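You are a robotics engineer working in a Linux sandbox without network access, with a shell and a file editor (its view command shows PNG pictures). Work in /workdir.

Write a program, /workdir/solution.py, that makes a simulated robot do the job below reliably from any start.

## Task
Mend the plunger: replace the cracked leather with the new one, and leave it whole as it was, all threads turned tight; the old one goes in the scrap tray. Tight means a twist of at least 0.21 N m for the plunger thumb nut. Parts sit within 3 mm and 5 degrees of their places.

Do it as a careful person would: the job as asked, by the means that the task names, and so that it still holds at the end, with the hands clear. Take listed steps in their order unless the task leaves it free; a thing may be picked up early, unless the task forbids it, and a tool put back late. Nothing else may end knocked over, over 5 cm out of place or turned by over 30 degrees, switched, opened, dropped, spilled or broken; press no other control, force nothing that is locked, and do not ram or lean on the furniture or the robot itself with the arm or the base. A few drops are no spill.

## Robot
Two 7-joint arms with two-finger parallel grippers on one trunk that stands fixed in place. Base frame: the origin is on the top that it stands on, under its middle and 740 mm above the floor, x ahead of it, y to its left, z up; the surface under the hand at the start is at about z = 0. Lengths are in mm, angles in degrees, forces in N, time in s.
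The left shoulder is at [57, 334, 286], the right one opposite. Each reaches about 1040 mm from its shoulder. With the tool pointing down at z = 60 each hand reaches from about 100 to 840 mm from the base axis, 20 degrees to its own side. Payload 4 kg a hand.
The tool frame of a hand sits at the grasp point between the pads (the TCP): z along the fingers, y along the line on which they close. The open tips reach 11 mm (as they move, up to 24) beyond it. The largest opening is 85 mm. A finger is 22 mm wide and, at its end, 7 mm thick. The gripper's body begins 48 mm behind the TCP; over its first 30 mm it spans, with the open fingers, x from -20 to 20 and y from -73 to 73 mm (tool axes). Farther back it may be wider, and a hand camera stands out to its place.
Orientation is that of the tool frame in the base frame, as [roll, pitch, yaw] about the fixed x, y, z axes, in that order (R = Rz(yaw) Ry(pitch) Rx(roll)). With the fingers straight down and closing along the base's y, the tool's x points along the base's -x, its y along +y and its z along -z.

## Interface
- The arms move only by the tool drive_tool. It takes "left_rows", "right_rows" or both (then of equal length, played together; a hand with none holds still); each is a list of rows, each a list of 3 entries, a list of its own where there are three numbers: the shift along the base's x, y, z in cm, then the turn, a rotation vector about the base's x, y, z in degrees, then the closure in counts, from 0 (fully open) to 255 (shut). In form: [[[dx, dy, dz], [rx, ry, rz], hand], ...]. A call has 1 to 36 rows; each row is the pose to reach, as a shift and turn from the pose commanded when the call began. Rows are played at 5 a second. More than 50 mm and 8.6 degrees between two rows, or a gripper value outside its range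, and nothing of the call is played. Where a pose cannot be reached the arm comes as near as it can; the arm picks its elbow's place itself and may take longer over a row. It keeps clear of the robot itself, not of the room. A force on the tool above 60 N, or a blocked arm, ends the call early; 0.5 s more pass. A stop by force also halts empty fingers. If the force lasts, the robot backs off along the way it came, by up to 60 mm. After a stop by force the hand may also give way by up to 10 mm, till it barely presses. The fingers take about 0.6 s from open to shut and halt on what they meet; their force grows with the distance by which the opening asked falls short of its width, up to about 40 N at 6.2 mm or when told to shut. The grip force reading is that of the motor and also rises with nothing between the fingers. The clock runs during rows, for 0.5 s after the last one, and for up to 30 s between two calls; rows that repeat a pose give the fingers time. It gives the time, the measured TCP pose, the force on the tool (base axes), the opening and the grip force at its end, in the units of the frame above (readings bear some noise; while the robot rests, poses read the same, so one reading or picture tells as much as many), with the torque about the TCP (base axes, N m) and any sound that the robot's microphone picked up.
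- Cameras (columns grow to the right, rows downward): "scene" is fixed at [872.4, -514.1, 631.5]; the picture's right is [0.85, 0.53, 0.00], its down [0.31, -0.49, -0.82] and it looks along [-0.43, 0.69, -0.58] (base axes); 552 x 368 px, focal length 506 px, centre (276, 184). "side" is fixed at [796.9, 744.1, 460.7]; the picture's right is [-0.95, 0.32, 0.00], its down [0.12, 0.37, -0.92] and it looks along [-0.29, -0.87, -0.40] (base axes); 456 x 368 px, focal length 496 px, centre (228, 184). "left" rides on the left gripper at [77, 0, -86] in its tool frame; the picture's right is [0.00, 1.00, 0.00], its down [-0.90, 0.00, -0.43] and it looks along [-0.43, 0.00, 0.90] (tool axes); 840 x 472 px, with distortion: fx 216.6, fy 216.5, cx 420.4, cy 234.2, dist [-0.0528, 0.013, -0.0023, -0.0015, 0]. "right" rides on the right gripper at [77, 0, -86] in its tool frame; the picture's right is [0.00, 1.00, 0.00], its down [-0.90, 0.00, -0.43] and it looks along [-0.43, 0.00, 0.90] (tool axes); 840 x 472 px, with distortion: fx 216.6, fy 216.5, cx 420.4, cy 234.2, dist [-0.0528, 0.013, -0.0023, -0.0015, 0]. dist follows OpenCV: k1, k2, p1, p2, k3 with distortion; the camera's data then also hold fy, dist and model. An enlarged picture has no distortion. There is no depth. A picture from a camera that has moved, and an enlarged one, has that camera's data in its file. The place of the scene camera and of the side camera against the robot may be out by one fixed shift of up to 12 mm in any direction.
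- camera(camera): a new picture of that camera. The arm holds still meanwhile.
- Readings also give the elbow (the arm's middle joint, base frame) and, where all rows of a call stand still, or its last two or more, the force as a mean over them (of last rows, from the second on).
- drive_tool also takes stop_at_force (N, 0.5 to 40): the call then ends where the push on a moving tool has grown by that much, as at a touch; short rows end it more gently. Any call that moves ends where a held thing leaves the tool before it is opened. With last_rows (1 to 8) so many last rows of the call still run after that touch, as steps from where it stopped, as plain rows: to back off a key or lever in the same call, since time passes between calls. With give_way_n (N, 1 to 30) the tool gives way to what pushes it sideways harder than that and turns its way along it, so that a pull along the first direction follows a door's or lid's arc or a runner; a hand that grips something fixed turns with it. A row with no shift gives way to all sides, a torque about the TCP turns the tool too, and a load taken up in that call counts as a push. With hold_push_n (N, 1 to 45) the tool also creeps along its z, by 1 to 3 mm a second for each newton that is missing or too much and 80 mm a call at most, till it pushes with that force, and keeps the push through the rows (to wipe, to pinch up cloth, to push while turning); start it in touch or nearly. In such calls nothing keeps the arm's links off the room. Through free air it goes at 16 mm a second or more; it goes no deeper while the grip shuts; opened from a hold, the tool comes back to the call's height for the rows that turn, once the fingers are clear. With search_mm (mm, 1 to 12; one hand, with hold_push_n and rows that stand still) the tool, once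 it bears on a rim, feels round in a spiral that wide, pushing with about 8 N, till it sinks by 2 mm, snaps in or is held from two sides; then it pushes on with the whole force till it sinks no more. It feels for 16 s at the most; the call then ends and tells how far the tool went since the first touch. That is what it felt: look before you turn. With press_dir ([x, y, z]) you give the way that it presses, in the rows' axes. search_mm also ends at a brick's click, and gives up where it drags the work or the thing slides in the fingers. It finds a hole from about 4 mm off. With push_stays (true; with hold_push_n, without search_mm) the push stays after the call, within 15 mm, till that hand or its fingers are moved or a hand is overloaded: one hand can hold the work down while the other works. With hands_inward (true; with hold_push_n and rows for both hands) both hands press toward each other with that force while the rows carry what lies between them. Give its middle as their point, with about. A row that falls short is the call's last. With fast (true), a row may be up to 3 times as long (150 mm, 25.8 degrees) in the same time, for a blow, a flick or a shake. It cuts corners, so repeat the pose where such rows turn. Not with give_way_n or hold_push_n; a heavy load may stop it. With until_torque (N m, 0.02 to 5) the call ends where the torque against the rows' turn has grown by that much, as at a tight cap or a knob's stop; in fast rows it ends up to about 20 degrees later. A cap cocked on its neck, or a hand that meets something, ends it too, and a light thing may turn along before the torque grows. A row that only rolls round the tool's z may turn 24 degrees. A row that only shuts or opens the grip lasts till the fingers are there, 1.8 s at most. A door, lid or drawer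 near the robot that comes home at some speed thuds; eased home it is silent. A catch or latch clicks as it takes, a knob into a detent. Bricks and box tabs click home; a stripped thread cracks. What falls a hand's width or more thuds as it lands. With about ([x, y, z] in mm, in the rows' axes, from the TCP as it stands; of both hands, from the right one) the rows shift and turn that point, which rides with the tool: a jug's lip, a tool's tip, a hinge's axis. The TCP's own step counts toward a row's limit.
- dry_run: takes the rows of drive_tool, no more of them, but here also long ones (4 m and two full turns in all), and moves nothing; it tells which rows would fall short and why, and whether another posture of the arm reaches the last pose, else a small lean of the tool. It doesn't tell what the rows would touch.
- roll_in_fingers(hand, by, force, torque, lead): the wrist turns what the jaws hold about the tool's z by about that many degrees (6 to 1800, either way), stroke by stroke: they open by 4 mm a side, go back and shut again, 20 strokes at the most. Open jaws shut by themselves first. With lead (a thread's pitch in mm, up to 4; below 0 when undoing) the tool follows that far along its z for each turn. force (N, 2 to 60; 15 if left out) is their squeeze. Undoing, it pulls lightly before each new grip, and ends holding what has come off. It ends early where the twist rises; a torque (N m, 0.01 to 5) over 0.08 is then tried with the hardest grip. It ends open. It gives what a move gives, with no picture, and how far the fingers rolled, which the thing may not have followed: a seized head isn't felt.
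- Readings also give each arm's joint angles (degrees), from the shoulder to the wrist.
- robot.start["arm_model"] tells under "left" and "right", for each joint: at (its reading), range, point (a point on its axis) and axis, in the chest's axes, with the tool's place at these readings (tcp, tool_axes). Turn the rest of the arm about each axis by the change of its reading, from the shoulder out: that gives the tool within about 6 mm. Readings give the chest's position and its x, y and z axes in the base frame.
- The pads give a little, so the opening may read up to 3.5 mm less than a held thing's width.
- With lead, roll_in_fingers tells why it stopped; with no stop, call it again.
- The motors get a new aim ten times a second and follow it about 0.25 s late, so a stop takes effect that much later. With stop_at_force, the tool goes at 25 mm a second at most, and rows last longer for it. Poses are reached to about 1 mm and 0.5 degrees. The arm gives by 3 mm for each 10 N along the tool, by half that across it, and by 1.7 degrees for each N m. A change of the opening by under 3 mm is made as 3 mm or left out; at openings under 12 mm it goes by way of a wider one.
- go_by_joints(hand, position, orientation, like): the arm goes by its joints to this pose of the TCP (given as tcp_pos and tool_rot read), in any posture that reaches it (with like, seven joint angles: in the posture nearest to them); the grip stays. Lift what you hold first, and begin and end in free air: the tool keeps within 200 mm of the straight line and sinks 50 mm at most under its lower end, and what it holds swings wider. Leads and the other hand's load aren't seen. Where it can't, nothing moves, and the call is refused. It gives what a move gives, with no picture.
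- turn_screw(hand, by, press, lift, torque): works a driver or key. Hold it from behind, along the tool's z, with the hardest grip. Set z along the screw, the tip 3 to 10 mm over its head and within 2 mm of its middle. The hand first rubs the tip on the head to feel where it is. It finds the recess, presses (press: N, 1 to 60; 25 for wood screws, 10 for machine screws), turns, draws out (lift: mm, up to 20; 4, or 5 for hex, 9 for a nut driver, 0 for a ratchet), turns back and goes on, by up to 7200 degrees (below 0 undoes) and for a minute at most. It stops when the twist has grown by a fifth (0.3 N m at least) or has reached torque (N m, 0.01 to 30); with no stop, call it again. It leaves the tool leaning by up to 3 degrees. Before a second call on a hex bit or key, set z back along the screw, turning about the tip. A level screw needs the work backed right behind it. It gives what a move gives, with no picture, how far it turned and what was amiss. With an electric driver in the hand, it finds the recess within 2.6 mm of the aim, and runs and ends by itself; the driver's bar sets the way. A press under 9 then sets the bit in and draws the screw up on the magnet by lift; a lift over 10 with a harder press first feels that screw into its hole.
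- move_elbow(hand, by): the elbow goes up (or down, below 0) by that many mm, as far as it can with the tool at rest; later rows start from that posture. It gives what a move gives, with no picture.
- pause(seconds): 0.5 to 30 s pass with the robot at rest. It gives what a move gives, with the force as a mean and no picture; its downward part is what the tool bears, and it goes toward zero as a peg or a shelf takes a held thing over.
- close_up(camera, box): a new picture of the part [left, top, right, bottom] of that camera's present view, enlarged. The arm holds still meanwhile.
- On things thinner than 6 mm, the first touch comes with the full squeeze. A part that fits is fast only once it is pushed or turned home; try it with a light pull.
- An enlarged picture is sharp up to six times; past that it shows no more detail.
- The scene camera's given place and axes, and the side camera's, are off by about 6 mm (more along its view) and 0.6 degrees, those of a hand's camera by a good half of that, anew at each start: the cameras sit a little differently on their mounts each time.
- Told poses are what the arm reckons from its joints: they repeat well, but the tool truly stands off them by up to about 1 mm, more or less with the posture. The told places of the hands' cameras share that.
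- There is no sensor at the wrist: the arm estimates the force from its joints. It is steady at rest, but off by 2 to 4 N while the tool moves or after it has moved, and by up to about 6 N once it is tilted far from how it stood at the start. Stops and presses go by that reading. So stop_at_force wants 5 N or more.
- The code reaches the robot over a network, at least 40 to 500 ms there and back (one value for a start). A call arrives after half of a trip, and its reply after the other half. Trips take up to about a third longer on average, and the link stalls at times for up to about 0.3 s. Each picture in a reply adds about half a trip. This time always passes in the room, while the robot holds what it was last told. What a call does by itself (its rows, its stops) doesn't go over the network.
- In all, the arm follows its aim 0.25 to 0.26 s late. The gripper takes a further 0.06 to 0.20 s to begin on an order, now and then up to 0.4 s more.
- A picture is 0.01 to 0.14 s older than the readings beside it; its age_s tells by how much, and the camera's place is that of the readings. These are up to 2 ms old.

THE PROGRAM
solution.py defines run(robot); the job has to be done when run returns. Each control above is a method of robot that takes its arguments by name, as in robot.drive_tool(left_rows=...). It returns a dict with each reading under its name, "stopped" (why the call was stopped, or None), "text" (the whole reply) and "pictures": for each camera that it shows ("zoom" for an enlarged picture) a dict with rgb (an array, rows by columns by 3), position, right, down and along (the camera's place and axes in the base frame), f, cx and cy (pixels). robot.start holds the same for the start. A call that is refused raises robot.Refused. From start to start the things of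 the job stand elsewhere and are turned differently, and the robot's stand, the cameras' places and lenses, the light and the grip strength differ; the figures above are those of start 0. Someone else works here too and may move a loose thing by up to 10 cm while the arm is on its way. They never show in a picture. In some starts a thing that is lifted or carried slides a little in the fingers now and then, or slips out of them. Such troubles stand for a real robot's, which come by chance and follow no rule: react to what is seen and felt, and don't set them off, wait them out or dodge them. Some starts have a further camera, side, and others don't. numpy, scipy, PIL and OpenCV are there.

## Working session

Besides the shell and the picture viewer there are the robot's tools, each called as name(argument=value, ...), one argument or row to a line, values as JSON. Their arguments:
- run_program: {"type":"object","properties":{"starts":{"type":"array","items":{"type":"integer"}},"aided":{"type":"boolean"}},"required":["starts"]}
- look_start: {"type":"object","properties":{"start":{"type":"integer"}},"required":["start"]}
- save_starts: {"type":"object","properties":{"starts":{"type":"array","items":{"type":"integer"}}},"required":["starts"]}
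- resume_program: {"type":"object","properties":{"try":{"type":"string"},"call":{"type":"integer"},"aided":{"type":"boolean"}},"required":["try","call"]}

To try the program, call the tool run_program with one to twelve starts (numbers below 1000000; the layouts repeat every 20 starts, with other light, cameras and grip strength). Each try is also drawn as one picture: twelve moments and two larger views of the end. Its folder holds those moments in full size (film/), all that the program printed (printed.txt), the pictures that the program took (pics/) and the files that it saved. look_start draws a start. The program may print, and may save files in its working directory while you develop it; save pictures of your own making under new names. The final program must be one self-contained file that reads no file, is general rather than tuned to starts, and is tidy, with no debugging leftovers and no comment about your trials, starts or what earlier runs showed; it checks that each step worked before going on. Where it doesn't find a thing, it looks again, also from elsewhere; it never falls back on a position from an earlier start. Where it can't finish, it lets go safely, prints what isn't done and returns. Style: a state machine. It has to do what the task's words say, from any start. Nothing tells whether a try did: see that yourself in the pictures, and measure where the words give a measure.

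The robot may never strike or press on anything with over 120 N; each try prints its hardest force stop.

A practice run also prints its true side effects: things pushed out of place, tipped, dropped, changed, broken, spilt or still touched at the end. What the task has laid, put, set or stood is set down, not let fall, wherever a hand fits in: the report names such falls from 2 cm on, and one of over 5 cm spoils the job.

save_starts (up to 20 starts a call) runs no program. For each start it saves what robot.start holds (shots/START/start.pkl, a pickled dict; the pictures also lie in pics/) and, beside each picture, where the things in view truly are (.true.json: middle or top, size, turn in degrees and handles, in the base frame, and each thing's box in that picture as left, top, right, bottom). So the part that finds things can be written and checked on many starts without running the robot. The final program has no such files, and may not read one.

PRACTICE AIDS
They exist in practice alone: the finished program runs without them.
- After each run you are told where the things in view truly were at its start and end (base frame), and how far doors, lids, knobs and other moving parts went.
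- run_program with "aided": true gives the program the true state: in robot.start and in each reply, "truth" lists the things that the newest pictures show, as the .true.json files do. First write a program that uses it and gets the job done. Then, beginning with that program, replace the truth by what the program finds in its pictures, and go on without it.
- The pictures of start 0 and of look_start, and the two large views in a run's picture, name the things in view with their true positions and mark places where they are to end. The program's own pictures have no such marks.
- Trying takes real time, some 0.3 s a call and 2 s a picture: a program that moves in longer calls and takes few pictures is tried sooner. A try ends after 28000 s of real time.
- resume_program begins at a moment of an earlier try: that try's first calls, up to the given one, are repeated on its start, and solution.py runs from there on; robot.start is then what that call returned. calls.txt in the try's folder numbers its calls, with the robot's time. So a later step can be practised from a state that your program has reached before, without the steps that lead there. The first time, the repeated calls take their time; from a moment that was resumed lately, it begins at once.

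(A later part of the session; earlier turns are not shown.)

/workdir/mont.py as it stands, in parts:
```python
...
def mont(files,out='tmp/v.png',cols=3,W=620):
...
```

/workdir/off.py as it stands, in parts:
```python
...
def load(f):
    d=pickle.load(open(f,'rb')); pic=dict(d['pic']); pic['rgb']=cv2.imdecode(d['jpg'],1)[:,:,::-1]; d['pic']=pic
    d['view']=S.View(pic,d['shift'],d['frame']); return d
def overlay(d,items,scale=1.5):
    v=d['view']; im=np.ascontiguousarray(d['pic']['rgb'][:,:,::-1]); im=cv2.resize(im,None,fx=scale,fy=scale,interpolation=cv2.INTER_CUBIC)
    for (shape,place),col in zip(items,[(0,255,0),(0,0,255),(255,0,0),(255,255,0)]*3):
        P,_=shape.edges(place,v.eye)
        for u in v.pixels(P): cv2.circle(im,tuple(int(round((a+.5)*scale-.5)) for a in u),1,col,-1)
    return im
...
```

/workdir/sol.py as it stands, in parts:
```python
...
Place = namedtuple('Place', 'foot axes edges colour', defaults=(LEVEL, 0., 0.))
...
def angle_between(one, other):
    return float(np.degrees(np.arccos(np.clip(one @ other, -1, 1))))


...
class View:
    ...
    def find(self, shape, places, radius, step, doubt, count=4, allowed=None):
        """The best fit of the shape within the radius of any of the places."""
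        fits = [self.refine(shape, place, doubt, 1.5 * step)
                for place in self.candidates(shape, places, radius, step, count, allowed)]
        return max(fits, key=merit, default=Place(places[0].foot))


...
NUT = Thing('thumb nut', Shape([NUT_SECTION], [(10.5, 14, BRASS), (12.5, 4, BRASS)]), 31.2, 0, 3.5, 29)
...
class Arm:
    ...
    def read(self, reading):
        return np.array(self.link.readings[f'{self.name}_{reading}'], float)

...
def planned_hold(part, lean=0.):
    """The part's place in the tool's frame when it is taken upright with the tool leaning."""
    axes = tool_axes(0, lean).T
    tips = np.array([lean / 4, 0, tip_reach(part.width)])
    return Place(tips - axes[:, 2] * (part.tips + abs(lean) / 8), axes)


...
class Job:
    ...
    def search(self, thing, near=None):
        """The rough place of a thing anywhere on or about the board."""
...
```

```bash
cd /workdir && sed -n 820,1201p sol.py
```

```text
        arm.grip(NUT.width + 20)
        self.rise()
        return self.next_step()

    def inspect(self):
        """Sees that the plunger is whole and the cracked leather in the tray, and takes the hands away."""
        self.check_stack()
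        self.check_scrap()
        for arm in self.arms:
            arm.stand_by()
        print('The plunger is mended: new leather in, nut tight, cracked leather in the scrap tray.')

    def recover(self):
        """Frees the hands and finds out where things stand."""
        if self.stud is None:
            return self.survey
        arm = self.main
        self.withdraw_helper()
        if self.held is not None and not arm.holds(self.held):
            self.last_seen, self.held = at_height(arm.pose()[0], BOARD_TOP), None
        if self.held is None:
            arm.grip(max(arm.read('opening') + 10, 40))
        self.rise()
        self.read_stack()
        return self.next_step()

    def give_up(self):
        """Lets go as safely as it can and tells what is left undone."""
        steps = [self.withdraw_helper, self.rise]
        if self.held is not None:
            steps.append(self.park)
        elif self.main.read('grip_force') > 6:
            steps.insert(1, lambda: self.main.grip(self.main.read('opening') + 12))
        for step in steps + [arm.stand_by for arm in self.arms]:
            try:
                step()
            except Setback as setback:
                print(f'While letting go: {setback}')
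        undone = [f'the {part.name} is not fitted' for index, part in enumerate(MENDED)
                  if self.stack[:index + 1] != MENDED[:index + 1]]
        undone += ['the nut is not tight'] * (not self.tight)
        undone += ['the cracked leather is not in the scrap tray'] * (not self.scrapped)
        print('Not done: ' + ('; '.join(undone) or 'the last inspection') + '.')

    # ---- handling

    def flying_height(self, axes):
        """The TCP's height at which the fingers and their load clear everything."""
        points = hand_points(0)
        if self.held is not None:
            points = np.vstack([points, self.hold.foot + self.held.shape.points @ self.hold.axes.T])
        return FLYING - (points @ axes.T)[:, 2].min()

    def rise(self):
        position, axes = self.main.aim
        height = self.flying_height(axes)
        if position[2] < height - 1:
            self.main.move(at_height(position, height), pace=20)

    def travel(self, position, axes, opening=None):
        """Goes to a pose, over the top of everything unless it is close by."""
        arm = self.main
        here, here_axes = arm.aim
        pace = 35 if self.held is None else 25
        if distance(here[:2], position[:2]) > 12 or np.linalg.norm(turn_vector(axes @ here_axes.T)) > 12:
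            self.rise()
            if opening is not None:
                arm.set_opening(opening)
            arm.move(at_height(position, max(position[2], self.flying_height(axes))), axes, pace)
        elif opening is not None:
            arm.set_opening(opening)
        if distance(arm.aim[0], position) > 1 or opening is not None:
            arm.move(position, axes, pace)

    def close_on(self, part, position, axes):
        """Feels its way down round the part and grips it."""
        arm = self.main
        way = unit(position - arm.aim[0])
        arm.settle(position - 30 * way, axes)
        if arm.move(position, axes, pace=4, stop_at_force=8) and distance(arm.pose()[0], position) > 2.5:
            raise Setback(f'the fingers met something on their way to the {part.name}')
        arm.grip(part.shut)
        if not arm.holds(part):
            raise Setback(f'the fingers missed the {part.name}')

    def taken(self, part, hold):
        self.held, self.hold = part, hold
        self.stack = tuple(other for other in self.stack if other is not part)
        self.places.pop(part, None)
        self.check_hold()

    def set_down(self, spot, heading, opening):
        """Lowers the held part till it stands on the spot, and lets go."""
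        arm = self.main
        position, axes = tool_pose(self.hold, Place(at_height(spot.foot, spot.foot[2] + 35)), heading)
        self.travel(position, axes)
        self.check_hold()
        position, axes = tool_pose(self.hold, spot, heading)
        arm.move(position + 8 * UP, axes, pace=5, stop_at_force=10)
        touched = arm.move(position - 12 * UP, axes, pace=2, stop_at_force=6)
        if not touched or arm.pose()[0][2] > position[2] + 4:
            raise Setback(f'the {self.held.name} did not come to stand where it should')
        self.held = None
        arm.grip(opening)
        arm.move(arm.aim[0] + 35 * UP, pace=12)

    def withdraw_helper(self):
        helper = self.helper
        position, axes = helper.aim
        if position[2] < FLYING + 30:
            helper.grip(75)
            helper.move(position - 80 * axes[:, 2], pace=15)
        if helper.aim[0][2] < 280:
            outward = unit(at_height(-axes[:, 2], 0))
            helper.move(at_height(helper.aim[0] + 100 * outward, 300), tool_axes(heading_and_tilt(axes)[0]))
        helper.stand_by()

    def take_hold_of_nut(self):
        """Brings the open fingers round the nut on the stud."""
        arm = self.main
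        self.check_stack()
        arm.grip(NUT.width + 21)
        fit = arm.view(self.stud + 38 * UP, 40).find(
            NUT.shape, [Place(self.stud + (NUT.seat + lift) * UP) for lift in (0, 5, 10)], 3, 1, (1, 1, 4, 0, 0, 0))
        position, axes = tool_pose(planned_hold(NUT), Place(at_height(self.stud, fit.foot[2])), arm.bearing(self.stud))
        if arm.move(position, axes, pace=4, stop_at_force=8):
            raise Setback('the fingers met something on their way to the nut')
        arm.settle(position, axes)

    def nut_in_fingers(self):
        """The place of the nut on the stud, seen between the fingers."""
        position, axes = self.main.pose()
        expected = at_height(self.stud, (position + axes @ planned_hold(NUT).foot)[2])
        fit = self.main.view(expected + 9 * UP, 28).find(
            NUT.shape, [Place(expected + lift * UP) for lift in (-4, 0, 4)], 3, 1, (1, 1, 4, 0, 0, 0))
        if not sure(fit, 0.35):
            raise Setback('the nut is not between the fingers')
        return fit

    def centre_on_nut(self):
        """Sets the open hand square round the nut; gives the nut's height above its seat."""
        arm = self.main
        foot = at_height(self.stud, self.nut_in_fingers().foot[2])
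        arm.settle(*tool_pose(planned_hold(NUT), Place(foot), heading_and_tilt(arm.aim[1])[0]))
        return foot[2] - FLANGE - NUT.seat

    def stroke(self, swing, by, **options):
        """Grips the nut with the hand swung from its middle heading, and turns it along its thread."""
        arm = self.main
        axes = tool_axes(arm.bearing(self.stud) + swing)
        if np.linalg.norm(turn_vector(axes @ arm.aim[1].T)) > 5:
            arm.move(axes=axes)
            self.centre_on_nut()
        arm.grip(NUT.shut)
        if not arm.holds(NUT):
            raise Setback('the fingers missed the nut')
        arm.move(arm.aim[0] + by / 360 * PITCH * UP, turn(by * UP) @ arm.aim[1], **options)

    def draw_off_nut(self):
        """Pulls lightly at the nut, and lifts it off if it follows; else lets go of it."""
        arm = self.main
        position = arm.pose()[0]
        arm.move(position + 3.5 * UP, pace=1.2)
        if arm.pose()[0][2] > position[2] + 2 and not arm.move(position + 12 * UP, pace=1.5, stop_at_force=7):
            return True
        arm.move(position, pace=2)
        arm.grip(NUT.width + 14)
        return False

    def held_squarely(self):
        """Whether the held part's axis is the tool's, as turning it needs."""
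        return np.hypot(*self.hold.foot[:2]) < 1.5 and angle_between(self.hold.axes[:, 2], -UP) < 3

    # ---- planning

    def clearance(self, points, besides=None):
        """How far the points keep from the things on the table."""
        gaps = []
        for thing, place in self.places.items():
            if thing is TRAY:
                wall = np.abs(TRAY.shape.radii((points - place.foot) @ place.axes) - TRAY.shape.rim + 1.5) - 1.5
                gaps.append(np.maximum(wall, TRAY.shape.gap(place, points)))
            elif thing is BLOCK:
                set_screw = 13 * place.axes[:, 0]
                gaps += [BLOCK.shape.gap(place, points + shift) for shift in (set_screw, -set_screw)]
            elif thing is not BOARD and thing is not besides:
                gaps.append(thing.shape.gap(place, points))
        return np.min(gaps, 0)

    def choose_heading(self, hold, place, opening, besides=None):
        """The cost and heading of the best way for the hand to stand round a part at that place."""
        arm, best = self.main, (np.inf, self.main.bearing(place.foot))
        for swing in range(-110, 111, 10):
            heading = arm.bearing(place.foot) + swing
            position, axes = tool_pose(hold, place, heading)
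            points = position + hand_points(opening) @ axes.T
            gap = self.clearance(points, besides).min()
            if distance(place.foot[:2], self.stud[:2]) > 10:
                beside = np.linalg.norm(points[:, :2] - self.stud[:2], axis=1) - NEW.shape.radius
                gap = min(gap, np.maximum(beside, points[:, 2] - FLANGE - STUD_TOP - 3).min())
            stretch = max(arm.stretch(at_height(position, height), axes) for height in (position[2], FLYING + 35))
            cost = (-min(gap, 15) + 0.03 * abs(swing) + 80 * abs(axes[2, 1])
                    + np.interp(stretch - arm.REACH, [-60, 0, 200], [0, 4, 1000]))
            best = min(best, (cost, heading))
        return best

    def choose_grasp(self, part, place, goal=None):
        """The hold and heading with which to take the part, so that it can also be brought to the goal."""
        options = []
        for lean in (0, -15, -25, 15):
            hold = planned_hold(part, lean)
            cost, heading = self.choose_heading(hold, place, part.width + 24, part)
            if goal is not None:
                cost += self.choose_heading(hold, goal, part.width + 10, part)[0]
            options.append((cost + 0.6 * abs(lean), heading, lean))
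        _, heading, lean = min(options)
        return planned_hold(part, lean), heading

    def free_spot(self, part):
        """A spot on the board with room all round for the part and the fingers, not far from the plunger."""
        board, arm = self.places[BOARD], self.main
        half = BOARD.shape.core - part.shape.radius - 14
        grid = np.stack(np.meshgrid(*(np.linspace(-size, size, int(size / 4)) for size in half), [BOARD_TOP]), -1)
        spots = board.foot + grid.reshape(-1, 3) @ board.axes.T
        room = self.clearance(spots, part) - part.shape.radius
        stretch = np.linalg.norm(spots + (FLYING + 26 + arm.WRIST) * UP - arm.shoulder, axis=1)
        score = (np.minimum(room, 45) - 0.08 * np.linalg.norm(spots - self.stud, axis=1)
                 - np.maximum(stretch - arm.REACH + 15, 0))
        return Place(spots[np.argmax(score)])

    # ---- looking

    def check_hold(self):
        """Sees that the part is still in the fingers, and how it sits there."""
        arm, part, hold = self.main, self.held, self.hold
        if not arm.holds(part):
            raise Setback(f'the {part.name} has slipped out of the fingers')
        view = arm.view(part.shape.middle(hold), part.shape.radius + 14, in_tool=True)
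        places = [Place(hold.foot + slide * UP, hold.axes) for slide in (-4, 0, 4, 8)]
        fit = view.find(part.shape, places, 8, 1, (5, 1, 5, 1, 10, 0))
        if angle_between(fit.axes[:, 2], hold.axes[:, 2]) < 3:
            fit = view.refine(part.shape, Place(fit.foot, hold.axes), (5, 1, 5, 0, 0, 0), 1)
        if fit.edges < 0.3:
            raise Setback(f'the {part.name} cannot be made out in the fingers')
        self.hold = fit

    def plunger_view(self):
        return self.main.view(self.stud + 20 * UP, 48)

    def see_plunger(self, view=None):
        """Tells whether the plunger, with the parts that it should bear, is in view, and notes its place."""
        fit = (view or self.plunger_view()).find(plunger_shape(self.stack), [Place(self.stud)], 12, 1.2,
                                                 (5, 5, 0.3, 0, 0, 0), count=2)
        if sure(fit):
            self.move_stud(fit.foot)
        return sure(fit)

    def move_stud(self, foot):
        self.stud = at_height(foot, FLANGE)
        self.places[BLOCK] = self.places[BLOCK]._replace(foot=at_height(foot, BOARD_TOP))

    def read_stack(self):
        """Looks which parts the plunger bears; if it has been moved, looks for it first."""
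        arm = self.main
        stacks = {stack[:count] for stack in (AS_FOUND, MENDED) for count in range(4)}
        stacks = [stack for stack in stacks if not set(stack) & {self.held, *self.places}]
        for swing, search in ((0, False), (60, False), (0, True), (-60, True)):
            if search:
                self.move_stud(self.search(BLOCK, self.stud).foot)
            heading = arm.bearing(self.stud) + swing
            axes, aside = tool_axes(heading), 0 if self.held is None else self.ASIDE
            self.travel(at_height(self.stud - aside * direction(heading), self.flying_height(axes) + 4), axes)
            view = self.plunger_view()
            fits = [(view.find(plunger_shape(stack, lift), [Place(self.stud)], 30 if search else 12, 1.2,
                               (5, 5, 0.3, 0, 0, 0), count=2), stack)
                    for stack in stacks for lift in (np.arange(0, 11, 1.5) if NUT in stack else [0])]
            fit, stack = max(fits, key=lambda entry: merit(entry[0]))
            if sure(fit):
                self.stack = stack
                self.move_stud(fit.foot)
                return
        raise Setback('the plunger cannot be made out')

    def check_stack(self):
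        expected = self.stack
        self.read_stack()
        if self.stack != expected:
            raise Setback('the plunger bears ' + (', '.join(part.name for part in self.stack) or 'nothing'))

    def check_scrap(self):
        """Sees that the cracked leather lies in the tray."""
        arm, tray = self.main, self.places[TRAY]
        spot = Place(tray.foot + TRAY_FLOOR * UP)
        hold, heading = self.choose_grasp(OLD, spot)
        position, axes = tool_pose(hold, spot, heading)
        self.travel(position + 80 * UP, axes)
        fit = arm.view(spot.foot + 8 * UP, 65).find(OLD.shape, lying_places(OLD, spot.foot, spot.foot[2])[:2], 28, 1.5,
                                                    (9, 9, 4, 5, 5, 0))
        self.scrapped = sure(fit, 0.35)
        if not self.scrapped:
            raise Setback('the cracked leather is not in the tray')

    def locate(self, part):
        """Hovers over a loose part till two looks agree; gives its place and the hold and heading to take it with."""
        arm, believed, near = self.main, self.places.get(part), self.last_seen
        for _ in range(8):
            if believed is None:
                believed = self.search(part, near)
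            hold, heading = self.choose_grasp(part, believed)
            position, axes = tool_pose(hold, believed, heading)
            self.travel(position + self.HOVER * believed.axes[:, 2], axes, part.width + 24)
            middle = part.shape.middle(believed)
            view = arm.view(middle, part.shape.radius + 28)
            places = [believed] + lying_places(part, middle, BOARD_TOP - 4)
            fit = view.find(part.shape, places, 28, 1.5, (9, 9, 5, 10, 10, 0), count=6)
            if not sure(fit):
                believed, near = None, middle
                continue
            if angle_between(fit.axes[:, 2], UP) > 40:
                raise Setback(f'the {part.name} has fallen over')
            if angle_between(fit.axes[:, 2], UP) < 4:
                fit = view.refine(part.shape, Place(fit.foot), (5, 5, 3, 0, 0, 0), 1)
            self.places[part] = fit
            if (believed.edges and distance(fit.foot, believed.foot) < 1.5
                    and angle_between(fit.axes[:, 2], believed.axes[:, 2]) < 3):
                return fit, hold, heading
            believed = fit
        raise Setback(f'the {part.name} cannot be made out')

    def look_down_on(self, point, height):
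        arm = self.main
        heading = arm.bearing(point)
        axes = tool_axes(heading)
        position = at_height(point - arm.camera_place[0] * direction(heading), height)
        while arm.stretch(position, axes) > arm.REACH - 10:
            position -= 10 * direction(heading)
        self.travel(position, axes)
        return arm.view(at_height(point, BOARD_TOP), 0.65 * height)

    def overviews(self, near):
        """Views of the table from one place after another."""
        board = self.places.get(BOARD)
        if near is not None:
            yield self.look_down_on(near, 240)
        if self.held is None:
            self.main.stand_by()
        for name in self.fixed_cameras:
            yield View(self.link.call('camera', camera=name)['pictures'][name])
        if board is None:
            spots = [np.array([550., across, 0.]) for across in (0, -200, 200)]
        else:
            spots = [board.foot + along * board.axes[:, 0] for along in (0, -190, 190)]
        for spot in spots:
            yield self.look_down_on(spot, 380 if board is None else 300)

    def search(self, thing, near=None):
        """The rough place of a thing anywhere on or about the board."""
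        shape, board = thing.shape, self.places.get(BOARD)
        ring = np.array([(shape.radius + 14) * direction(heading) for heading in range(0, 360, 45)])
        for view in self.overviews(near):
            def allowed(points):
                good = BOARD.shape.radii((points - board.foot) @ board.axes) < 150
                if not shape.core.any():
                    good &= view.likeness(GROUND, at_height(points[0], BOARD_TOP) + (points - points[0])[:, None] + ring) > 0.55
                    good &= np.linalg.norm((points - self.places[BLOCK].foot)[:, :2], axis=1) > 28
                return good

            if thing is BOARD:
                fit = view.find(shape, lying_places(thing, [550, 0], 0), 400, 12, (30, 30, 0, 0, 0, 5))
            elif shape.core.any():
                fit = view.find(shape, lying_places(thing, board.foot, BOARD_TOP), 400, 5, (10, 10, 0, 0, 0, 8),
                                allowed=allowed)
            else:
                fit = view.find(shape, lying_places(thing, board.foot, BOARD_TOP)[:1], 400, 2.5, (10, 10, 3, 6, 6, 0),
                                allowed=allowed)
            if sure(fit):
                return fit._replace(edges=0.)
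        raise Setback(f'the {thing.name} is nowhere to be seen')


def run(robot):
    Job(robot).run()
```

```bash
cd /workdir && cat dev.py mk.py lg.sh off.py mont.py; ls runs | tail -30; nproc; free -g
```

```text
# ======================= development hooks (not part of the final program)
import pickle as _pk, functools as _ft, traceback as _tb
_D = dict(truth={}, n=0, last=None, job=None)
_TN = {'thumb nut': 'plunger thumb nut', 'spreader': 'iron spreader', 'new leather': 'new leather', 'cracked leather': 'cracked leather', 'scrap tray': 'scrap tray'}
_log = open('log.txt', 'w')
def L(*a):
    print('%6.1f' % _D['job'].link.readings['time_s'] if _D['job'] else '', *a, file=_log); _log.flush()
def _r(a, n=1): return np.round(np.asarray(a, float), n).tolist()
_call = Link.call
def _call2(self, control, **a):
    try:
        rep = _call(self, control, **a)
    except Setback as e:
        L('  REFUSED', control, e); raise
    _D['n'] += 1
    if rep['time_s'] - _D.setdefault('t0', rep['time_s']) > _LIMIT: raise _TimeUp()
    for t in rep.get('truth') or []: _D['truth'][t['name']] = t
    extra = [s for s in rep['text'].split('\n') if s and not s.startswith(('left_', 'right_', 'chest', 'time', 'stop', 'truth', 'right joints', 'left joints', 'right mean', 'left mean', 'picture', '{', '['))]
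    if control in ('drive_tool', 'roll_in_fingers', 'go_by_joints'):
        h = a.get('hand') or ('left' if 'left_rows' in a else 'right')
        L('    #%d %s %s' % (_D['n'], control[:4], h[0]), rep[h + '_tcp_pos'], _r(rep[h + '_tool_rot'], 0), 'F', rep[h + '_contact_force'], 'Tz', rep[h + '_ft_torque'][2], 'o', rep[h + '_opening'], 'g', rep[h + '_grip_force'],
          'j', [int(x) for x in rep[h + '_joint angles']], (rep['stopped'] or '')[:150], [e[:110] for e in extra] or '')
    return rep
Link.call = _call2
_vi = View.__init__
def _vi2(self, picture, shift=(0., 0., 0.), frame=(np.zeros(3), LEVEL)):
    _vi(self, picture, shift, frame); self.n = _D['n']; self.frame = frame; self.rgb = picture['rgb']
    j = _D['job']
    _pk.dump(dict(pic={k: v for k, v in picture.items() if k != 'rgb'}, jpg=cv2.imencode('.png', picture['rgb'][:, :, ::-1])[1], shift=shift, frame=frame, truth=_D['truth'], state=_D.get('state'),
                  last={k: v for k, v in j.link.readings.items() if k not in ('pictures', 'text', 'arm_model')}), open('v%03d.pkl' % self.n, 'wb'))
View.__init__ = _vi2
_find = View.find
def _find2(self, shape, places, *a, **k):
    f = _find(self, shape, places, *a, **k)
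    th = [t for t in (NUT, SPREADER, NEW, OLD, TRAY, BOARD, BLOCK) if t.shape is shape]
    if th:
        t = _D['truth'].get(_TN.get(th[0].name)); mid = self.frame[0] + self.frame[1] @ shape.middle(f)
        L('  v%03d find' % self.n, th[0].name, _r(f.foot), 'axis', _r(f.axes[:, 2], 2), 'e%.2f c%.2f' % (f.edges, f.colour), 'err', t and _r(mid - t['centre']), t and t.get('tilt'))
    else:
        _D.setdefault('stk', []).append('%d:%.2f/%.2f' % (len(shape.sections) - 1, f.edges, f.colour))
    return f
View.find = _find2
_ALL = {t.name: t for t in (NUT, SPREADER, NEW, OLD, TRAY, BOARD, BLOCK)}
def _pack(v):
    if isinstance(v, Thing): return ('T', v.name)
    if isinstance(v, Place): return ('P', tuple(v))
    if isinstance(v, Arm): return ('A', v.name)
    if isinstance(v, dict): return ('D', [(_pack(a), _pack(b)) for a, b in v.items()])
    if isinstance(v, (tuple, list, set)): return ('L', type(v).__name__, [_pack(a) for a in v])
    return ('V', v)
def _unpack(v, job):
    k = v[0]
    if k == 'T': return _ALL[v[1]]
    if k == 'P': return Place(*v[1])
    if k == 'A': return [a for a in job.arms if a.name == v[1]][0]
    if k == 'D': return {_unpack(a, job): _unpack(b, job) for a, b in v[1]}
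    if k == 'L': return {'tuple': tuple, 'list': list, 'set': set}[v[1]](_unpack(a, job) for a in v[2])
    return v[1]
def _save(job, name):
    st = {k: _pack(v) for k, v in vars(job).items() if k not in ('link', 'arms', 'fixed_cameras', 'survey')}
    arms = {a.name: dict(closure=a.closure, aim=a.aim, camera_shift=a.camera_shift) for a in job.arms}
    _pk.dump(dict(job=st, arms=arms, state=name, n=_D['n'], cams=list(job.fixed_cameras)), open('s%03d.pkl' % _D['n'], 'wb'))
class _TimeUp(Exception): pass
_LIMIT = 1300
_RESUME = None
_FIRST = None
def _wrap(name, after=None):
    f = getattr(Job, name)
    @_ft.wraps(f)
    def g(self, *a, **k):
        if after is None: _save(self, name)
        if after is None: _D['state'] = name; L('STATE', name, 'call', _D['n'], [p.name for p in self.stack], self.held and self.held.name)
        _D['stk'] = []
        try:
            r = f(self, *a, **k)
        except Setback as e:
            L('  SETBACK', name, e, {n: (t.get('centre'), t.get('tilt')) for n, t in _D['truth'].items() if n in _TN.values()} if after is None else '', _D['stk']); raise
        if after: after(self, r)
        return r
    setattr(Job, name, g)
for _n in 'survey gauge unscrew pull_spreader lift_leather fetch park scrap fit tighten screw_down inspect recover give_up turn_over'.split():
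    if hasattr(Job, _n): _wrap(_n)
_wrap('read_stack', lambda s, r: L('  stack', [p.name for p in s.stack], _r(s.stud), sorted(_D['stk'], key=lambda x: -float(x[2:6]) * (1 + float(x[7:])))[:6], 'shift', _r(s.main.camera_shift)))
_wrap('see_plunger', lambda s, r: L('  see', r, _r(s.stud), _D['stk']))
_wrap('check_hold', lambda s, r: L('  hold', _r(s.hold.foot), _r(s.hold.axes[:, 2], 2), 'e%.2f' % s.hold.edges))
def run(robot):
    if _RESUME:
        import base64
        sv = _pk.loads(base64.b64decode(_RESUME)); _D['n'] = sv['n']; robot.start['pictures'] = robot.start.get('pictures') or {}
        class _J: link = None
        _D['job'] = None
    job = Job(robot); _D['job'] = job
    if _RESUME:
        for k, v in sv['job'].items(): setattr(job, k, _unpack(v, job))
        for a in job.arms: vars(a).update(sv['arms'][a.name])
        job.fixed_cameras = sv['cams']
        first = getattr(job, _FIRST or sv['state']); _sv = job.survey
        def survey():
            job.survey = _sv; return first
        job.survey = survey
    try:
        job.run()
    except _TimeUp:
        L('TIME UP'); print('TIME UP')
    except Exception:
        L(_tb.format_exc()); raise
    L('END', {n: (t.get('centre'), t.get('tilt'), t.get('yaw')) for n, t in _D['truth'].items()})
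import sys, base64
s=open('sol.py').read(); d=open('dev.py').read()
args=dict(a.split('=') for a in sys.argv[1:])
if 'state' in args: d=d.replace("_RESUME = None","_RESUME = %r"%base64.b64encode(open(args['state'],'rb').read()).decode())
if 'first' in args: d=d.replace("_FIRST = None","_FIRST = %r"%args['first'])
if 'limit' in args: d=d.replace("_LIMIT = 1300","_LIMIT = "+args['limit'])
if 'extra' in args: d+='\n'+open(args['extra']).read()
open('solution.py','w').write(s+d)
compile(s+d,'x','exec')
#!/bin/bash
# lg.sh run start pattern nth after
f=runs/$1_start$2/log.txt
n=$(grep -n -E "$3" $f | sed -n "${4:-1}p" | cut -d: -f1)
sed -n "$((n-${6:-0})),$((n+${5:-30}))p" $f | sed -e 's/the commanded pose now.*//' -e 's/; the commanded pose is now.*//' -e 's/stopped in row/row/' -e 's/the force on the tool changed by as much as was asked/TOUCH/' -e 's/\.0\([],]\)/\1/g' -e 's/, /,/g' | cut -c1-${W:-260}
import pickle, glob, re, sys, importlib
import numpy as np, cv2
import sol as S
def load(f):
    d=pickle.load(open(f,'rb')); pic=dict(d['pic']); pic['rgb']=cv2.imdecode(d['jpg'],1)[:,:,::-1]; d['pic']=pic
    d['view']=S.View(pic,d['shift'],d['frame']); return d
def overlay(d,items,scale=1.5):
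    v=d['view']; im=np.ascontiguousarray(d['pic']['rgb'][:,:,::-1]); im=cv2.resize(im,None,fx=scale,fy=scale,interpolation=cv2.INTER_CUBIC)
    for (shape,place),col in zip(items,[(0,255,0),(0,0,255),(255,0,0),(255,255,0)]*3):
        P,_=shape.edges(place,v.eye)
        for u in v.pixels(P): cv2.circle(im,tuple(int(round((a+.5)*scale-.5)) for a in u),1,col,-1)
    return im
def views(run,pat):
    out=[]
    for l in open(run+'/log.txt'):
        m=re.search(r'v(\d+) find '+pat,l)
        if m: out.append(run+'/v%s.pkl'%m.group(1))
    return out
import sys,cv2,numpy as np
def mont(files,out='tmp/v.png',cols=3,W=620):
    ims=[]
    for f in files:
        im=cv2.imread(f) if isinstance(f,str) else f
        if im is None: continue
        im=cv2.resize(im,(W,int(im.shape[0]*W/im.shape[1])),interpolation=cv2.INTER_AREA if im.shape[1]>W else cv2.INTER_CUBIC)
        if isinstance(f,str): cv2.putText(im,f.split('/')[-1][:-4],(4,16),0,.55,(0,255,255),1)
        ims.append(im)
    H=max(i.shape[0] for i in ims)
    ims=[np.pad(i,((0,H-i.shape[0]),(0,0),(0,0))) for i in ims]
    while len(ims)%cols: ims.append(np.zeros_like(ims[0]))
    cv2.imwrite(out,np.vstack([np.hstack(ims[i:i+cols]) for i in range(0,len(ims),cols)]))
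if __name__=='__main__':
    d=sys.argv[1]; cols=int(sys.argv[2]); W=int(sys.argv[3])
    mont([f'{d}/{n}.png' for n in sys.argv[4:]],cols=cols,W=W)
015_start26
015_start29
015_start30
015_start32
015_start33
015_start34
015_start36
015_start37
015_start38
015_start39
016_start0
017_start40
017_start49
017_start52
017_start54
017_start56
017_start58
018_start54
019_start61
019_start62
019_start63
019_start65
019_start66
019_start67
019_start69
019_start72
019_start73
019_start74
019_start76
019_start78
2
               total        used        free      shared  buff/cache   available
Mem:               3           0           3           0           0           3
Swap:              0           0           0
```

```bash
cd /workdir && ls t*.py && cat t6.py | head -60; grep -h -B1 "  hold" runs/019_start6*/log.txt | grep -v "^--" | cut -c1-200 | head -60
```

```text
t1.py
t2.py
t3.py
t4.py
t5.py
t6.py
from off import *
from scipy.spatial.transform import Rotation
for R,r,h0,h1 in ((15.55,5.35,3.9,13.9),(15.83,5.45,4,14)):
  S.NUT_SECTION[:]=[(r,0),(9,0),(9,h0),(R,h0),(R,h1),(r,h1)]
  shape=S.plunger_shape(S.AS_FOUND)
  for s in (40,49,52,54,56,58):
    fs=sorted(glob.glob('runs/017_start%d/v0[0-2]*.pkl'%s)); ds=[d for d in map(load,fs) if d['state']=='gauge'][1:]
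    h='left' if s in (40,58) else 'right'; A=[];b=[]; ee=[]
    for d in ds:
        t=d['truth']['iron spreader']; g=np.array([*t['centre'][:2],58.])
        fit=d['view'].find(shape,[S.Place(g+k*S.UP) for k in (-7,0,7)],25,1.5,(9,9,6,0,0,0))
        Rm=Rotation.from_euler('xyz',d['last'][h+'_tool_rot'],degrees=True).as_matrix()
        A.append(np.hstack([Rm,-S.LEVEL[:,:2]])); b.append(58*S.UP-fit.foot); ee.append(round(fit.edges,2))
    A=np.vstack(A); b=np.concatenate(b); x=np.linalg.lstsq(A,b,rcond=None)[0]
    print(s,np.round(x[:3],2),np.round(x[3:]-g[:2],2),np.round(np.abs(A@x-b).max(),2),ee)
 336.7   v098 find thumb nut [0.7, -0.3, 27.9] axis [0.01, 0.01, -1.0] e0.54 c1.00 err [-0.4, -0.2, -0.4] 0
 336.7   hold [1.0, -0.2, 27.7] [0.0, 0.0, -1.0] e0.54
 342.8   v102 find thumb nut [-0.8, -0.8, 28.3] axis [0.0, 0.01, -1.0] e0.59 c1.00 err [-1.0, 1.4, -1.0] 0
 342.8   hold [-1.3, -0.7, 29.0] [0.0, 0.0, -1.0] e0.58
 405.4   v134 find spreader [10.4, 0.6, 39.5] axis [-0.34, -0.01, -0.94] e0.74 c0.87 err [-0.3, -0.4, -0.6] 0
 405.4   hold [10.4, 0.5, 39.5] [-0.34, -0.0, -0.94] e0.71
 416.8   v139 find spreader [9.1, 1.2, 40.6] axis [-0.35, -0.01, -0.94] e0.75 c0.97 err [1.0, 0.5, 0.4] 0
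 416.8   hold [9.0, 1.0, 40.6] [-0.34, -0.0, -0.94] e0.70
 440.6   v152 find cracked leather [-0.2, -0.6, 24.7] axis [-0.0, -0.0, -1.0] e0.71 c0.65 err [-0.3, -0.1, 0.3] 0
 440.6   hold [-0.3, -0.6, 24.8] [-0.0, 0.0, -1.0] e0.71
 449.9   v160 find cracked leather [-0.4, -0.5, 24.7] axis [-0.0, -0.0, -1.0] e0.75 c0.75 err [0.4, 0.8, 0.3] 0
 449.9   hold [-0.5, -0.5, 24.9] [-0.0, -0.0, -1.0] e0.75
 479.1   v180 find new leather [-12.4, -0.2, 37.6] axis [0.35, 0.01, -0.94] e0.53 c1.00 err [-0.3, 5.9, -9.2] 12
 479.1   hold [-12.4, -0.2, 37.6] [0.35, 0.01, -0.94] e0.53
 479.1   v181 find new leather [-13.9, -0.4, 39.0] axis [0.39, 0.0, -0.92] e0.58 c1.00 err [-0.1, 7.1, -10.7] 12
 479.1   hold [-13.0, -0.4, 38.4] [0.35, 0.01, -0.94] e0.54
 487.0   v186 find new leather [-13.7, -0.8, 40.6] axis [0.34, 0.0, -0.94] e0.55 c1.00 err [-2.4, 1.7, -14.6] 6
 487.0   hold [-14.1, -0.8, 41.0] [0.35, 0.01, -0.94] e0.54
 490.6   v190 find new leather [-13.0, -0.6, 40.1] axis [0.33, 0.0, -0.94] e0.55 c1.00 err [-2.5, 1.1, -13.7] 6
 490.6   hold [-13.7, -0.6, 40.8] [0.35, 0.01, -0.94] e0.53
 675.4   v299 find spreader [-0.4, -0.3, 38.4] axis [-0.0, -0.0, -1.0] e0.75 c0.83 err [-0.6, -0.0, 0.1] 0
 675.4   hold [-0.4, -0.3, 38.4] [-0.0, -0.0, -1.0] e0.73
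 675.4   v300 find spreader [-0.5, -0.4, 38.6] axis [-0.0, 0.0, -1.0] e0.73 c0.83 err [-0.7, 0.1, -0.1] 0
 675.4   hold [-0.5, -0.3, 38.5] [-0.0, -0.0, -1.0] e0.72
 683.3   v305 find spreader [-0.4, -1.1, 37.5] axis [-0.0, 0.0, -1.0] e0.73 c0.92 err [0.3, 0.3, -0.7] 0
 683.3   hold [-0.4, -1.1, 37.5] [-0.0, 0.0, -1.0] e0.72
 686.5   v308 find spreader [-0.4, -0.6, 38.3] axis [-0.0, 0.0, -1.0] e0.74 c0.95 err [0.5, 0.1, -0.6] 0
 686.5   hold [-0.4, -0.6, 38.3] [-0.0, 0.0, -1.0] e0.72
 690.1   v312 find spreader [-0.6, -0.8, 38.3] axis [0.0, 0.0, -1.0] e0.73 c0.89 err [-0.1, -0.3, -0.2] 0
 690.1   hold [-0.6, -0.8, 38.3] [-0.0, 0.0, -1.0] e0.72
 714.5   v330 find thumb nut [-2.7, -0.5, 29.5] axis [-0.01, -0.01, -1.0] e0.61 c1.00 err [-0.7, 1.9, -3.5] 0
 714.5   hold [-3.1, -0.6, 29.9] [-0.0, -0.0, -1.0] e0.61
 714.5   v331 find thumb nut [-2.9, -0.4, 29.7] axis [-0.0, -0.01, -1.0] e0.60 c1.00 err [-1.0, 2.0, -2.7] 0
 714.5   hold [-3.5, -0.5, 30.4] [-0.0, -0.0, -1.0] e0.60
 716.5   v333 find thumb nut [-2.8, -0.5, 29.9] axis [-0.01, 0.0, -1.0] e0.62 c1.00 err [-1.7, 1.4, -3.3] 0
 716.5   hold [-3.0, -0.5, 30.1] [-0.0, -0.0, -1.0] e0.62
 737.7   v349 find thumb nut [-1.9, -0.9, 28.9] axis [-0.01, -0.01, -1.0] e0.55 c1.00 err [-0.7, 2.0, -3.5] 0
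 737.7   hold [-2.8, -1.0, 30.0] [-0.0, -0.0, -1.0] e0.54
 737.7   v350 find thumb nut [-2.2, -0.8, 29.4] axis [-0.01, -0.01, -1.0] e0.56 c1.00 err [-0.9, 2.1, -4.0] 0
 737.7   hold [-2.4, -0.9, 29.7] [-0.0, -0.0, -1.0] e0.56
 739.9   v352 find thumb nut [0.0, -0.6, 26.8] axis [-0.01, 0.0, -1.0] e0.58 c1.00 err [0.2, 0.5, -1.6] 0
 739.9   hold [0.1, -0.5, 26.5] [-0.0, 0.0, -1.0] e0.58
 761.3   v368 find thumb nut [-0.9, -0.6, 27.9] axis [-0.01, -0.0, -1.0] e0.60 c1.00 err [0.0, 0.7, -1.7] 0
 761.3   hold [-1.0, -0.6, 27.9] [-0.0, -0.0, -1.0] e0.59
 761.3   v369 find thumb nut [-0.9, -0.7, 28.0] axis [-0.01, -0.0, -1.0] e0.59 c1.00 err [0.0, 0.8, -1.8] 0
 761.3   hold [-0.9, -0.7, 27.9] [-0.0, -0.0, -1.0] e0.58
 767.4   v374 find thumb nut [-0.3, -0.5, 27.6] axis [-0.0, -0.0, -1.0] e0.60 c1.00 err [-0.7, 0.6, -1.6] 0
 767.4   hold [-0.2, -0.5, 27.4] [-0.0, -0.0, -1.0] e0.58
 768.8   v376 find thumb nut [-0.1, -0.7, 27.4] axis [0.0, -0.0, -1.0] e0.61 c1.00 err [-0.2, 0.4, -0.7] 0
 768.8   hold [-0.0, -0.8, 27.3] [0.0, -0.0, -1.0] e0.60
 306.6   v071 find thumb nut [-0.0, -1.3, 28.6] axis [0.01, 0.0, -1.0] e0.58 c1.00 err [-2.1, -1.1, -2.2] 0
 306.6   hold [-0.9, -1.3, 29.8] [-0.0, 0.0, -1.0] e0.57
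 311.6   v075 find thumb nut [-1.3, -1.0, 29.3] axis [0.01, 0.0, -1.0] e0.55 c1.00 err [-3.3, -0.6, -2.8] 0
 311.6   hold [-1.2, -1.0, 29.4] [-0.0, 0.0, -1.0] e0.56
 372.5   v105 find spreader [10.6, 0.9, 39.0] axis [-0.34, -0.0, -0.94] e0.74 c0.99 err [-1.5, -0.1, 0.2] 0
 372.5   hold [10.6, 0.9, 39.0] [-0.34, -0.0, -0.94] e0.74
 380.0   v109 find spreader [10.3, -0.9, 39.4] axis [-0.34, -0.0, -0.94] e0.74 c0.94 err [-1.2, 0.2, -0.4] 1
 380.0   hold [10.3, -0.9, 39.4] [-0.34, -0.0, -0.94] e0.70
 401.4   v122 find cracked leather [-4.2, -1.2, 32.2] axis [0.03, -0.0, -1.0] e0.50 c0.53 err [-4.9, -2.0, -7.2] 0
 401.4   hold [-3.4, -1.2, 31.5] [0.0, 0.0, -1.0] e0.42
```

```bash
cd /workdir && cat > holds.py <<'EOF'
from off import *
from scipy.spatial.transform import Rotation
TN={'thumb nut': 'plunger thumb nut', 'spreader': 'iron spreader', 'new leather': 'new leather', 'cracked leather': 'cracked leather'}
PARTS={p.name:p for p in (S.NUT,S.SPREADER,S.NEW,S.OLD)}
def hold_views(runs):
    out=[]
    for run in runs:
        ls=open(run+'/log.txt').read().split('\n')
        for i,l in enumerate(ls):
            m=re.search(r'v(\d+) find (thumb nut|spreader|new leather|cracked leather) .*axis (\[.*?\])',l)
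            if m and i+1<len(ls) and ('  hold' in ls[i+1] or 'SETBACK check_hold' in ls[i+1]):
                out.append((run+'/v%s.pkl'%m.group(1),m.group(2),np.array(eval(m.group(3)))))
    return out
def true_mid(d,name):
    t=d['truth'][TN[name]]; o,R=d['frame']
    return (np.array(t['centre'])-o)@R, t.get('tilt')
def hand(d):
    o=d['frame'][0]
    return min(('left','right'),key=lambda h:np.linalg.norm(np.array(d['last'][h+'_tcp_pos'])-o))
if __name__=='__main__':
    for f,n,ax in hold_views(sorted(glob.glob('runs/019_*'))):
        d=pickle.load(open(f,'rb')); m,t=true_mid(d,n); h=hand(d)
        print(f[9:],n,d['state'],np.round(m,1),t,d['last'][h+'_opening'],d['last'][h+'_grip_force'],'lean %.0f'%S.angle_between(d['frame'][1][:,2],-S.UP))
EOF
python3 holds.py | awk '{print}' | grep -E "nut" | head -90
```

```text
start61/v098.pkl thumb nut unscrew [ 1.2 -0.1 20.5] 0 31.5 40.6 lean 0
start61/v102.pkl thumb nut park [ 0.9 -0.2 20.3] 0 31.5 40.9 lean 0
start61/v330.pkl thumb nut fetch [-0.8  0.3 19. ] 0 31.3 41.1 lean 0
start61/v331.pkl thumb nut fit [-0.8  0.3 20. ] 0 31.3 41.1 lean 0
start61/v333.pkl thumb nut park [-0.6 -0.3 19.6] 0 31.3 40.6 lean 0
start61/v349.pkl thumb nut fetch [-0.  -0.1 18.4] 0 30.9 40.3 lean 0
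start61/v350.pkl thumb nut fit [-0.  -0.1 18.4] 0 30.9 40.3 lean 0
start61/v352.pkl thumb nut park [ 0.1 -0.1 18.2] 0 30.9 40.6 lean 0
start61/v368.pkl thumb nut fetch [-0.4 -0.1 19.2] 0 31.5 40.9 lean 0
start61/v369.pkl thumb nut fit [-0.4 -0.1 19.2] 0 31.5 40.9 lean 0
start61/v374.pkl thumb nut fit [ 0.5 -0.3 19. ] 0 31.5 40.6 lean 0
start61/v376.pkl thumb nut fit [ 0.2 -0.5 19.7] 0 31.5 40.7 lean 0
start62/v071.pkl thumb nut unscrew [ 1.6  0.5 19.4] 0 30.4 34.0 lean 0
start62/v075.pkl thumb nut park [ 1.9  0.2 19.5] 0 30.4 34.8 lean 0
start63/v054.pkl thumb nut unscrew [-1.1  0.3 18.6] 0 30.4 32.9 lean 0
start63/v060.pkl thumb nut park [-0.4 -0.4 18.5] 0 30.4 33.0 lean 0
start65/v060.pkl thumb nut unscrew [-0.8  0.6 20. ] 0 30.9 32.3 lean 0
start65/v066.pkl thumb nut park [-0.9 -0.3 20.1] 0 30.9 32.4 lean 0
start66/v071.pkl thumb nut unscrew [ 1.2 -0.3 18.7] 0 31.3 38.3 lean 0
start66/v075.pkl thumb nut park [ 0.8 -0.1 19.1] 0 31.3 38.9 lean 0
start66/v305.pkl thumb nut fetch [-0.2 -0.2 18.4] 0 31.3 38.8 lean 0
start66/v306.pkl thumb nut fit [-0.2 -0.2 19.4] 0 31.3 38.8 lean 0
start66/v314.pkl thumb nut fit [-0.1 -0.3 18.7] 0 31.3 38.2 lean 0
start66/v319.pkl thumb nut fit [-0.7  0.  19. ] 0 31.3 38.9 lean 0
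start67/v058.pkl thumb nut unscrew [-0.2 -0.7 18.5] 0 31.2 36.7 lean 0
start67/v062.pkl thumb nut park [-0.6 -0.6 18.6] 0 31.2 36.9 lean 0
start69/v054.pkl thumb nut unscrew [-0.6 -0.4 19.5] 0 31.2 35.3 lean 0
start69/v058.pkl thumb nut park [-0.5 -0.4 19. ] 0 31.2 34.2 lean 0
start69/v268.pkl thumb nut fetch [ 0.6 -0.2 19.4] 0 31.2 34.7 lean 0
start69/v269.pkl thumb nut fit [ 0.6 -0.2 19.4] 0 31.2 34.7 lean 0
start69/v274.pkl thumb nut fit [ 0.4  0.3 19.1] 0 31.2 35.0 lean 0
start72/v065.pkl thumb nut unscrew [-0.1  0.6 18.6] 0 30.4 33.6 lean 0
start72/v068.pkl thumb nut park [-0.2 -0.2 18.5] 0 30.4 33.7 lean 0
start73/v052.pkl thumb nut unscrew [-0.4 -0.3 18.8] 0 31.2 32.2 lean 0
start73/v056.pkl thumb nut park [-0.5 -0.4 19. ] 0 31.2 31.4 lean 0
start74/v100.pkl thumb nut unscrew [-0.8  0.7 19.4] 0 31.1 32.5 lean 0
start74/v104.pkl thumb nut park [-0.2  0.5 18.5] 0 31.1 32.6 lean 0
start76/v088.pkl thumb nut unscrew [-0.3 -0.7 19.1] 0 31.3 35.4 lean 0
start76/v092.pkl thumb nut park [-0.7  0.7 18.8] 0 31.3 35.4 lean 0
start78/v053.pkl thumb nut unscrew [-1.6 -0.4 19.5] 0 30.9 39.4 lean 0
start78/v057.pkl thumb nut park [-1.6 -0.4 19.3] 0 30.9 39.8 lean 0
```

```bash
cd /workdir && cat > t7.py <<'EOF'
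from holds import *
from mont import mont
ims=[]
for f in ['019_start61/v331','019_start62/v071','019_start66/v306','019_start78/v053']:
    d=load('runs/'+f+'.pkl'); m,_=true_mid(d,'thumb nut'); hold=S.planned_hold(S.NUT)
    tp=S.Place(m-hold.axes[:,2]*7,hold.axes)
    fit=d['view'].find(S.NUT.shape,[S.Place(hold.foot+s*S.UP,hold.axes) for s in (-4,0,4,8)],8,1,(5,1,5,1,10,0))
    print(f,tp.foot.round(1),fit.foot.round(1),fit.edges, d['pic']['rgb'].shape, d['shift'])
    im=overlay(d,[(S.NUT.shape,fit)],1.0)
    ims.append(im)
mont(ims,'tmp/v.png',2,840)
EOF
python3 t7.py
```

```text
019_start61/v331 [-0.8  0.3 27. ] [-3.2 -0.4 30.1] 0.6129333043151429 (475, 840, 3) [ 1.63169288 -3.33634572  3.91644436]
019_start62/v071 [ 1.6  0.5 26.4] [-0.  -1.3 28.6] 0.5774539735965789 (475, 840, 3) [ 1.96444345 -1.51842361 -3.39192733]
019_start66/v306 [-0.2 -0.2 26.4] [-0.9 -0.4 27.2] 0.6172799758229878 (475, 840, 3) [-0.58686797  0.64725591 -2.54303603]
019_start78/v053 [-1.6 -0.4 26.5] [-3.8  1.2 30.3] 0.5965490728899149 (475, 840, 3) [ -1.93205154  -2.58767937 -10.1140982 ]
```

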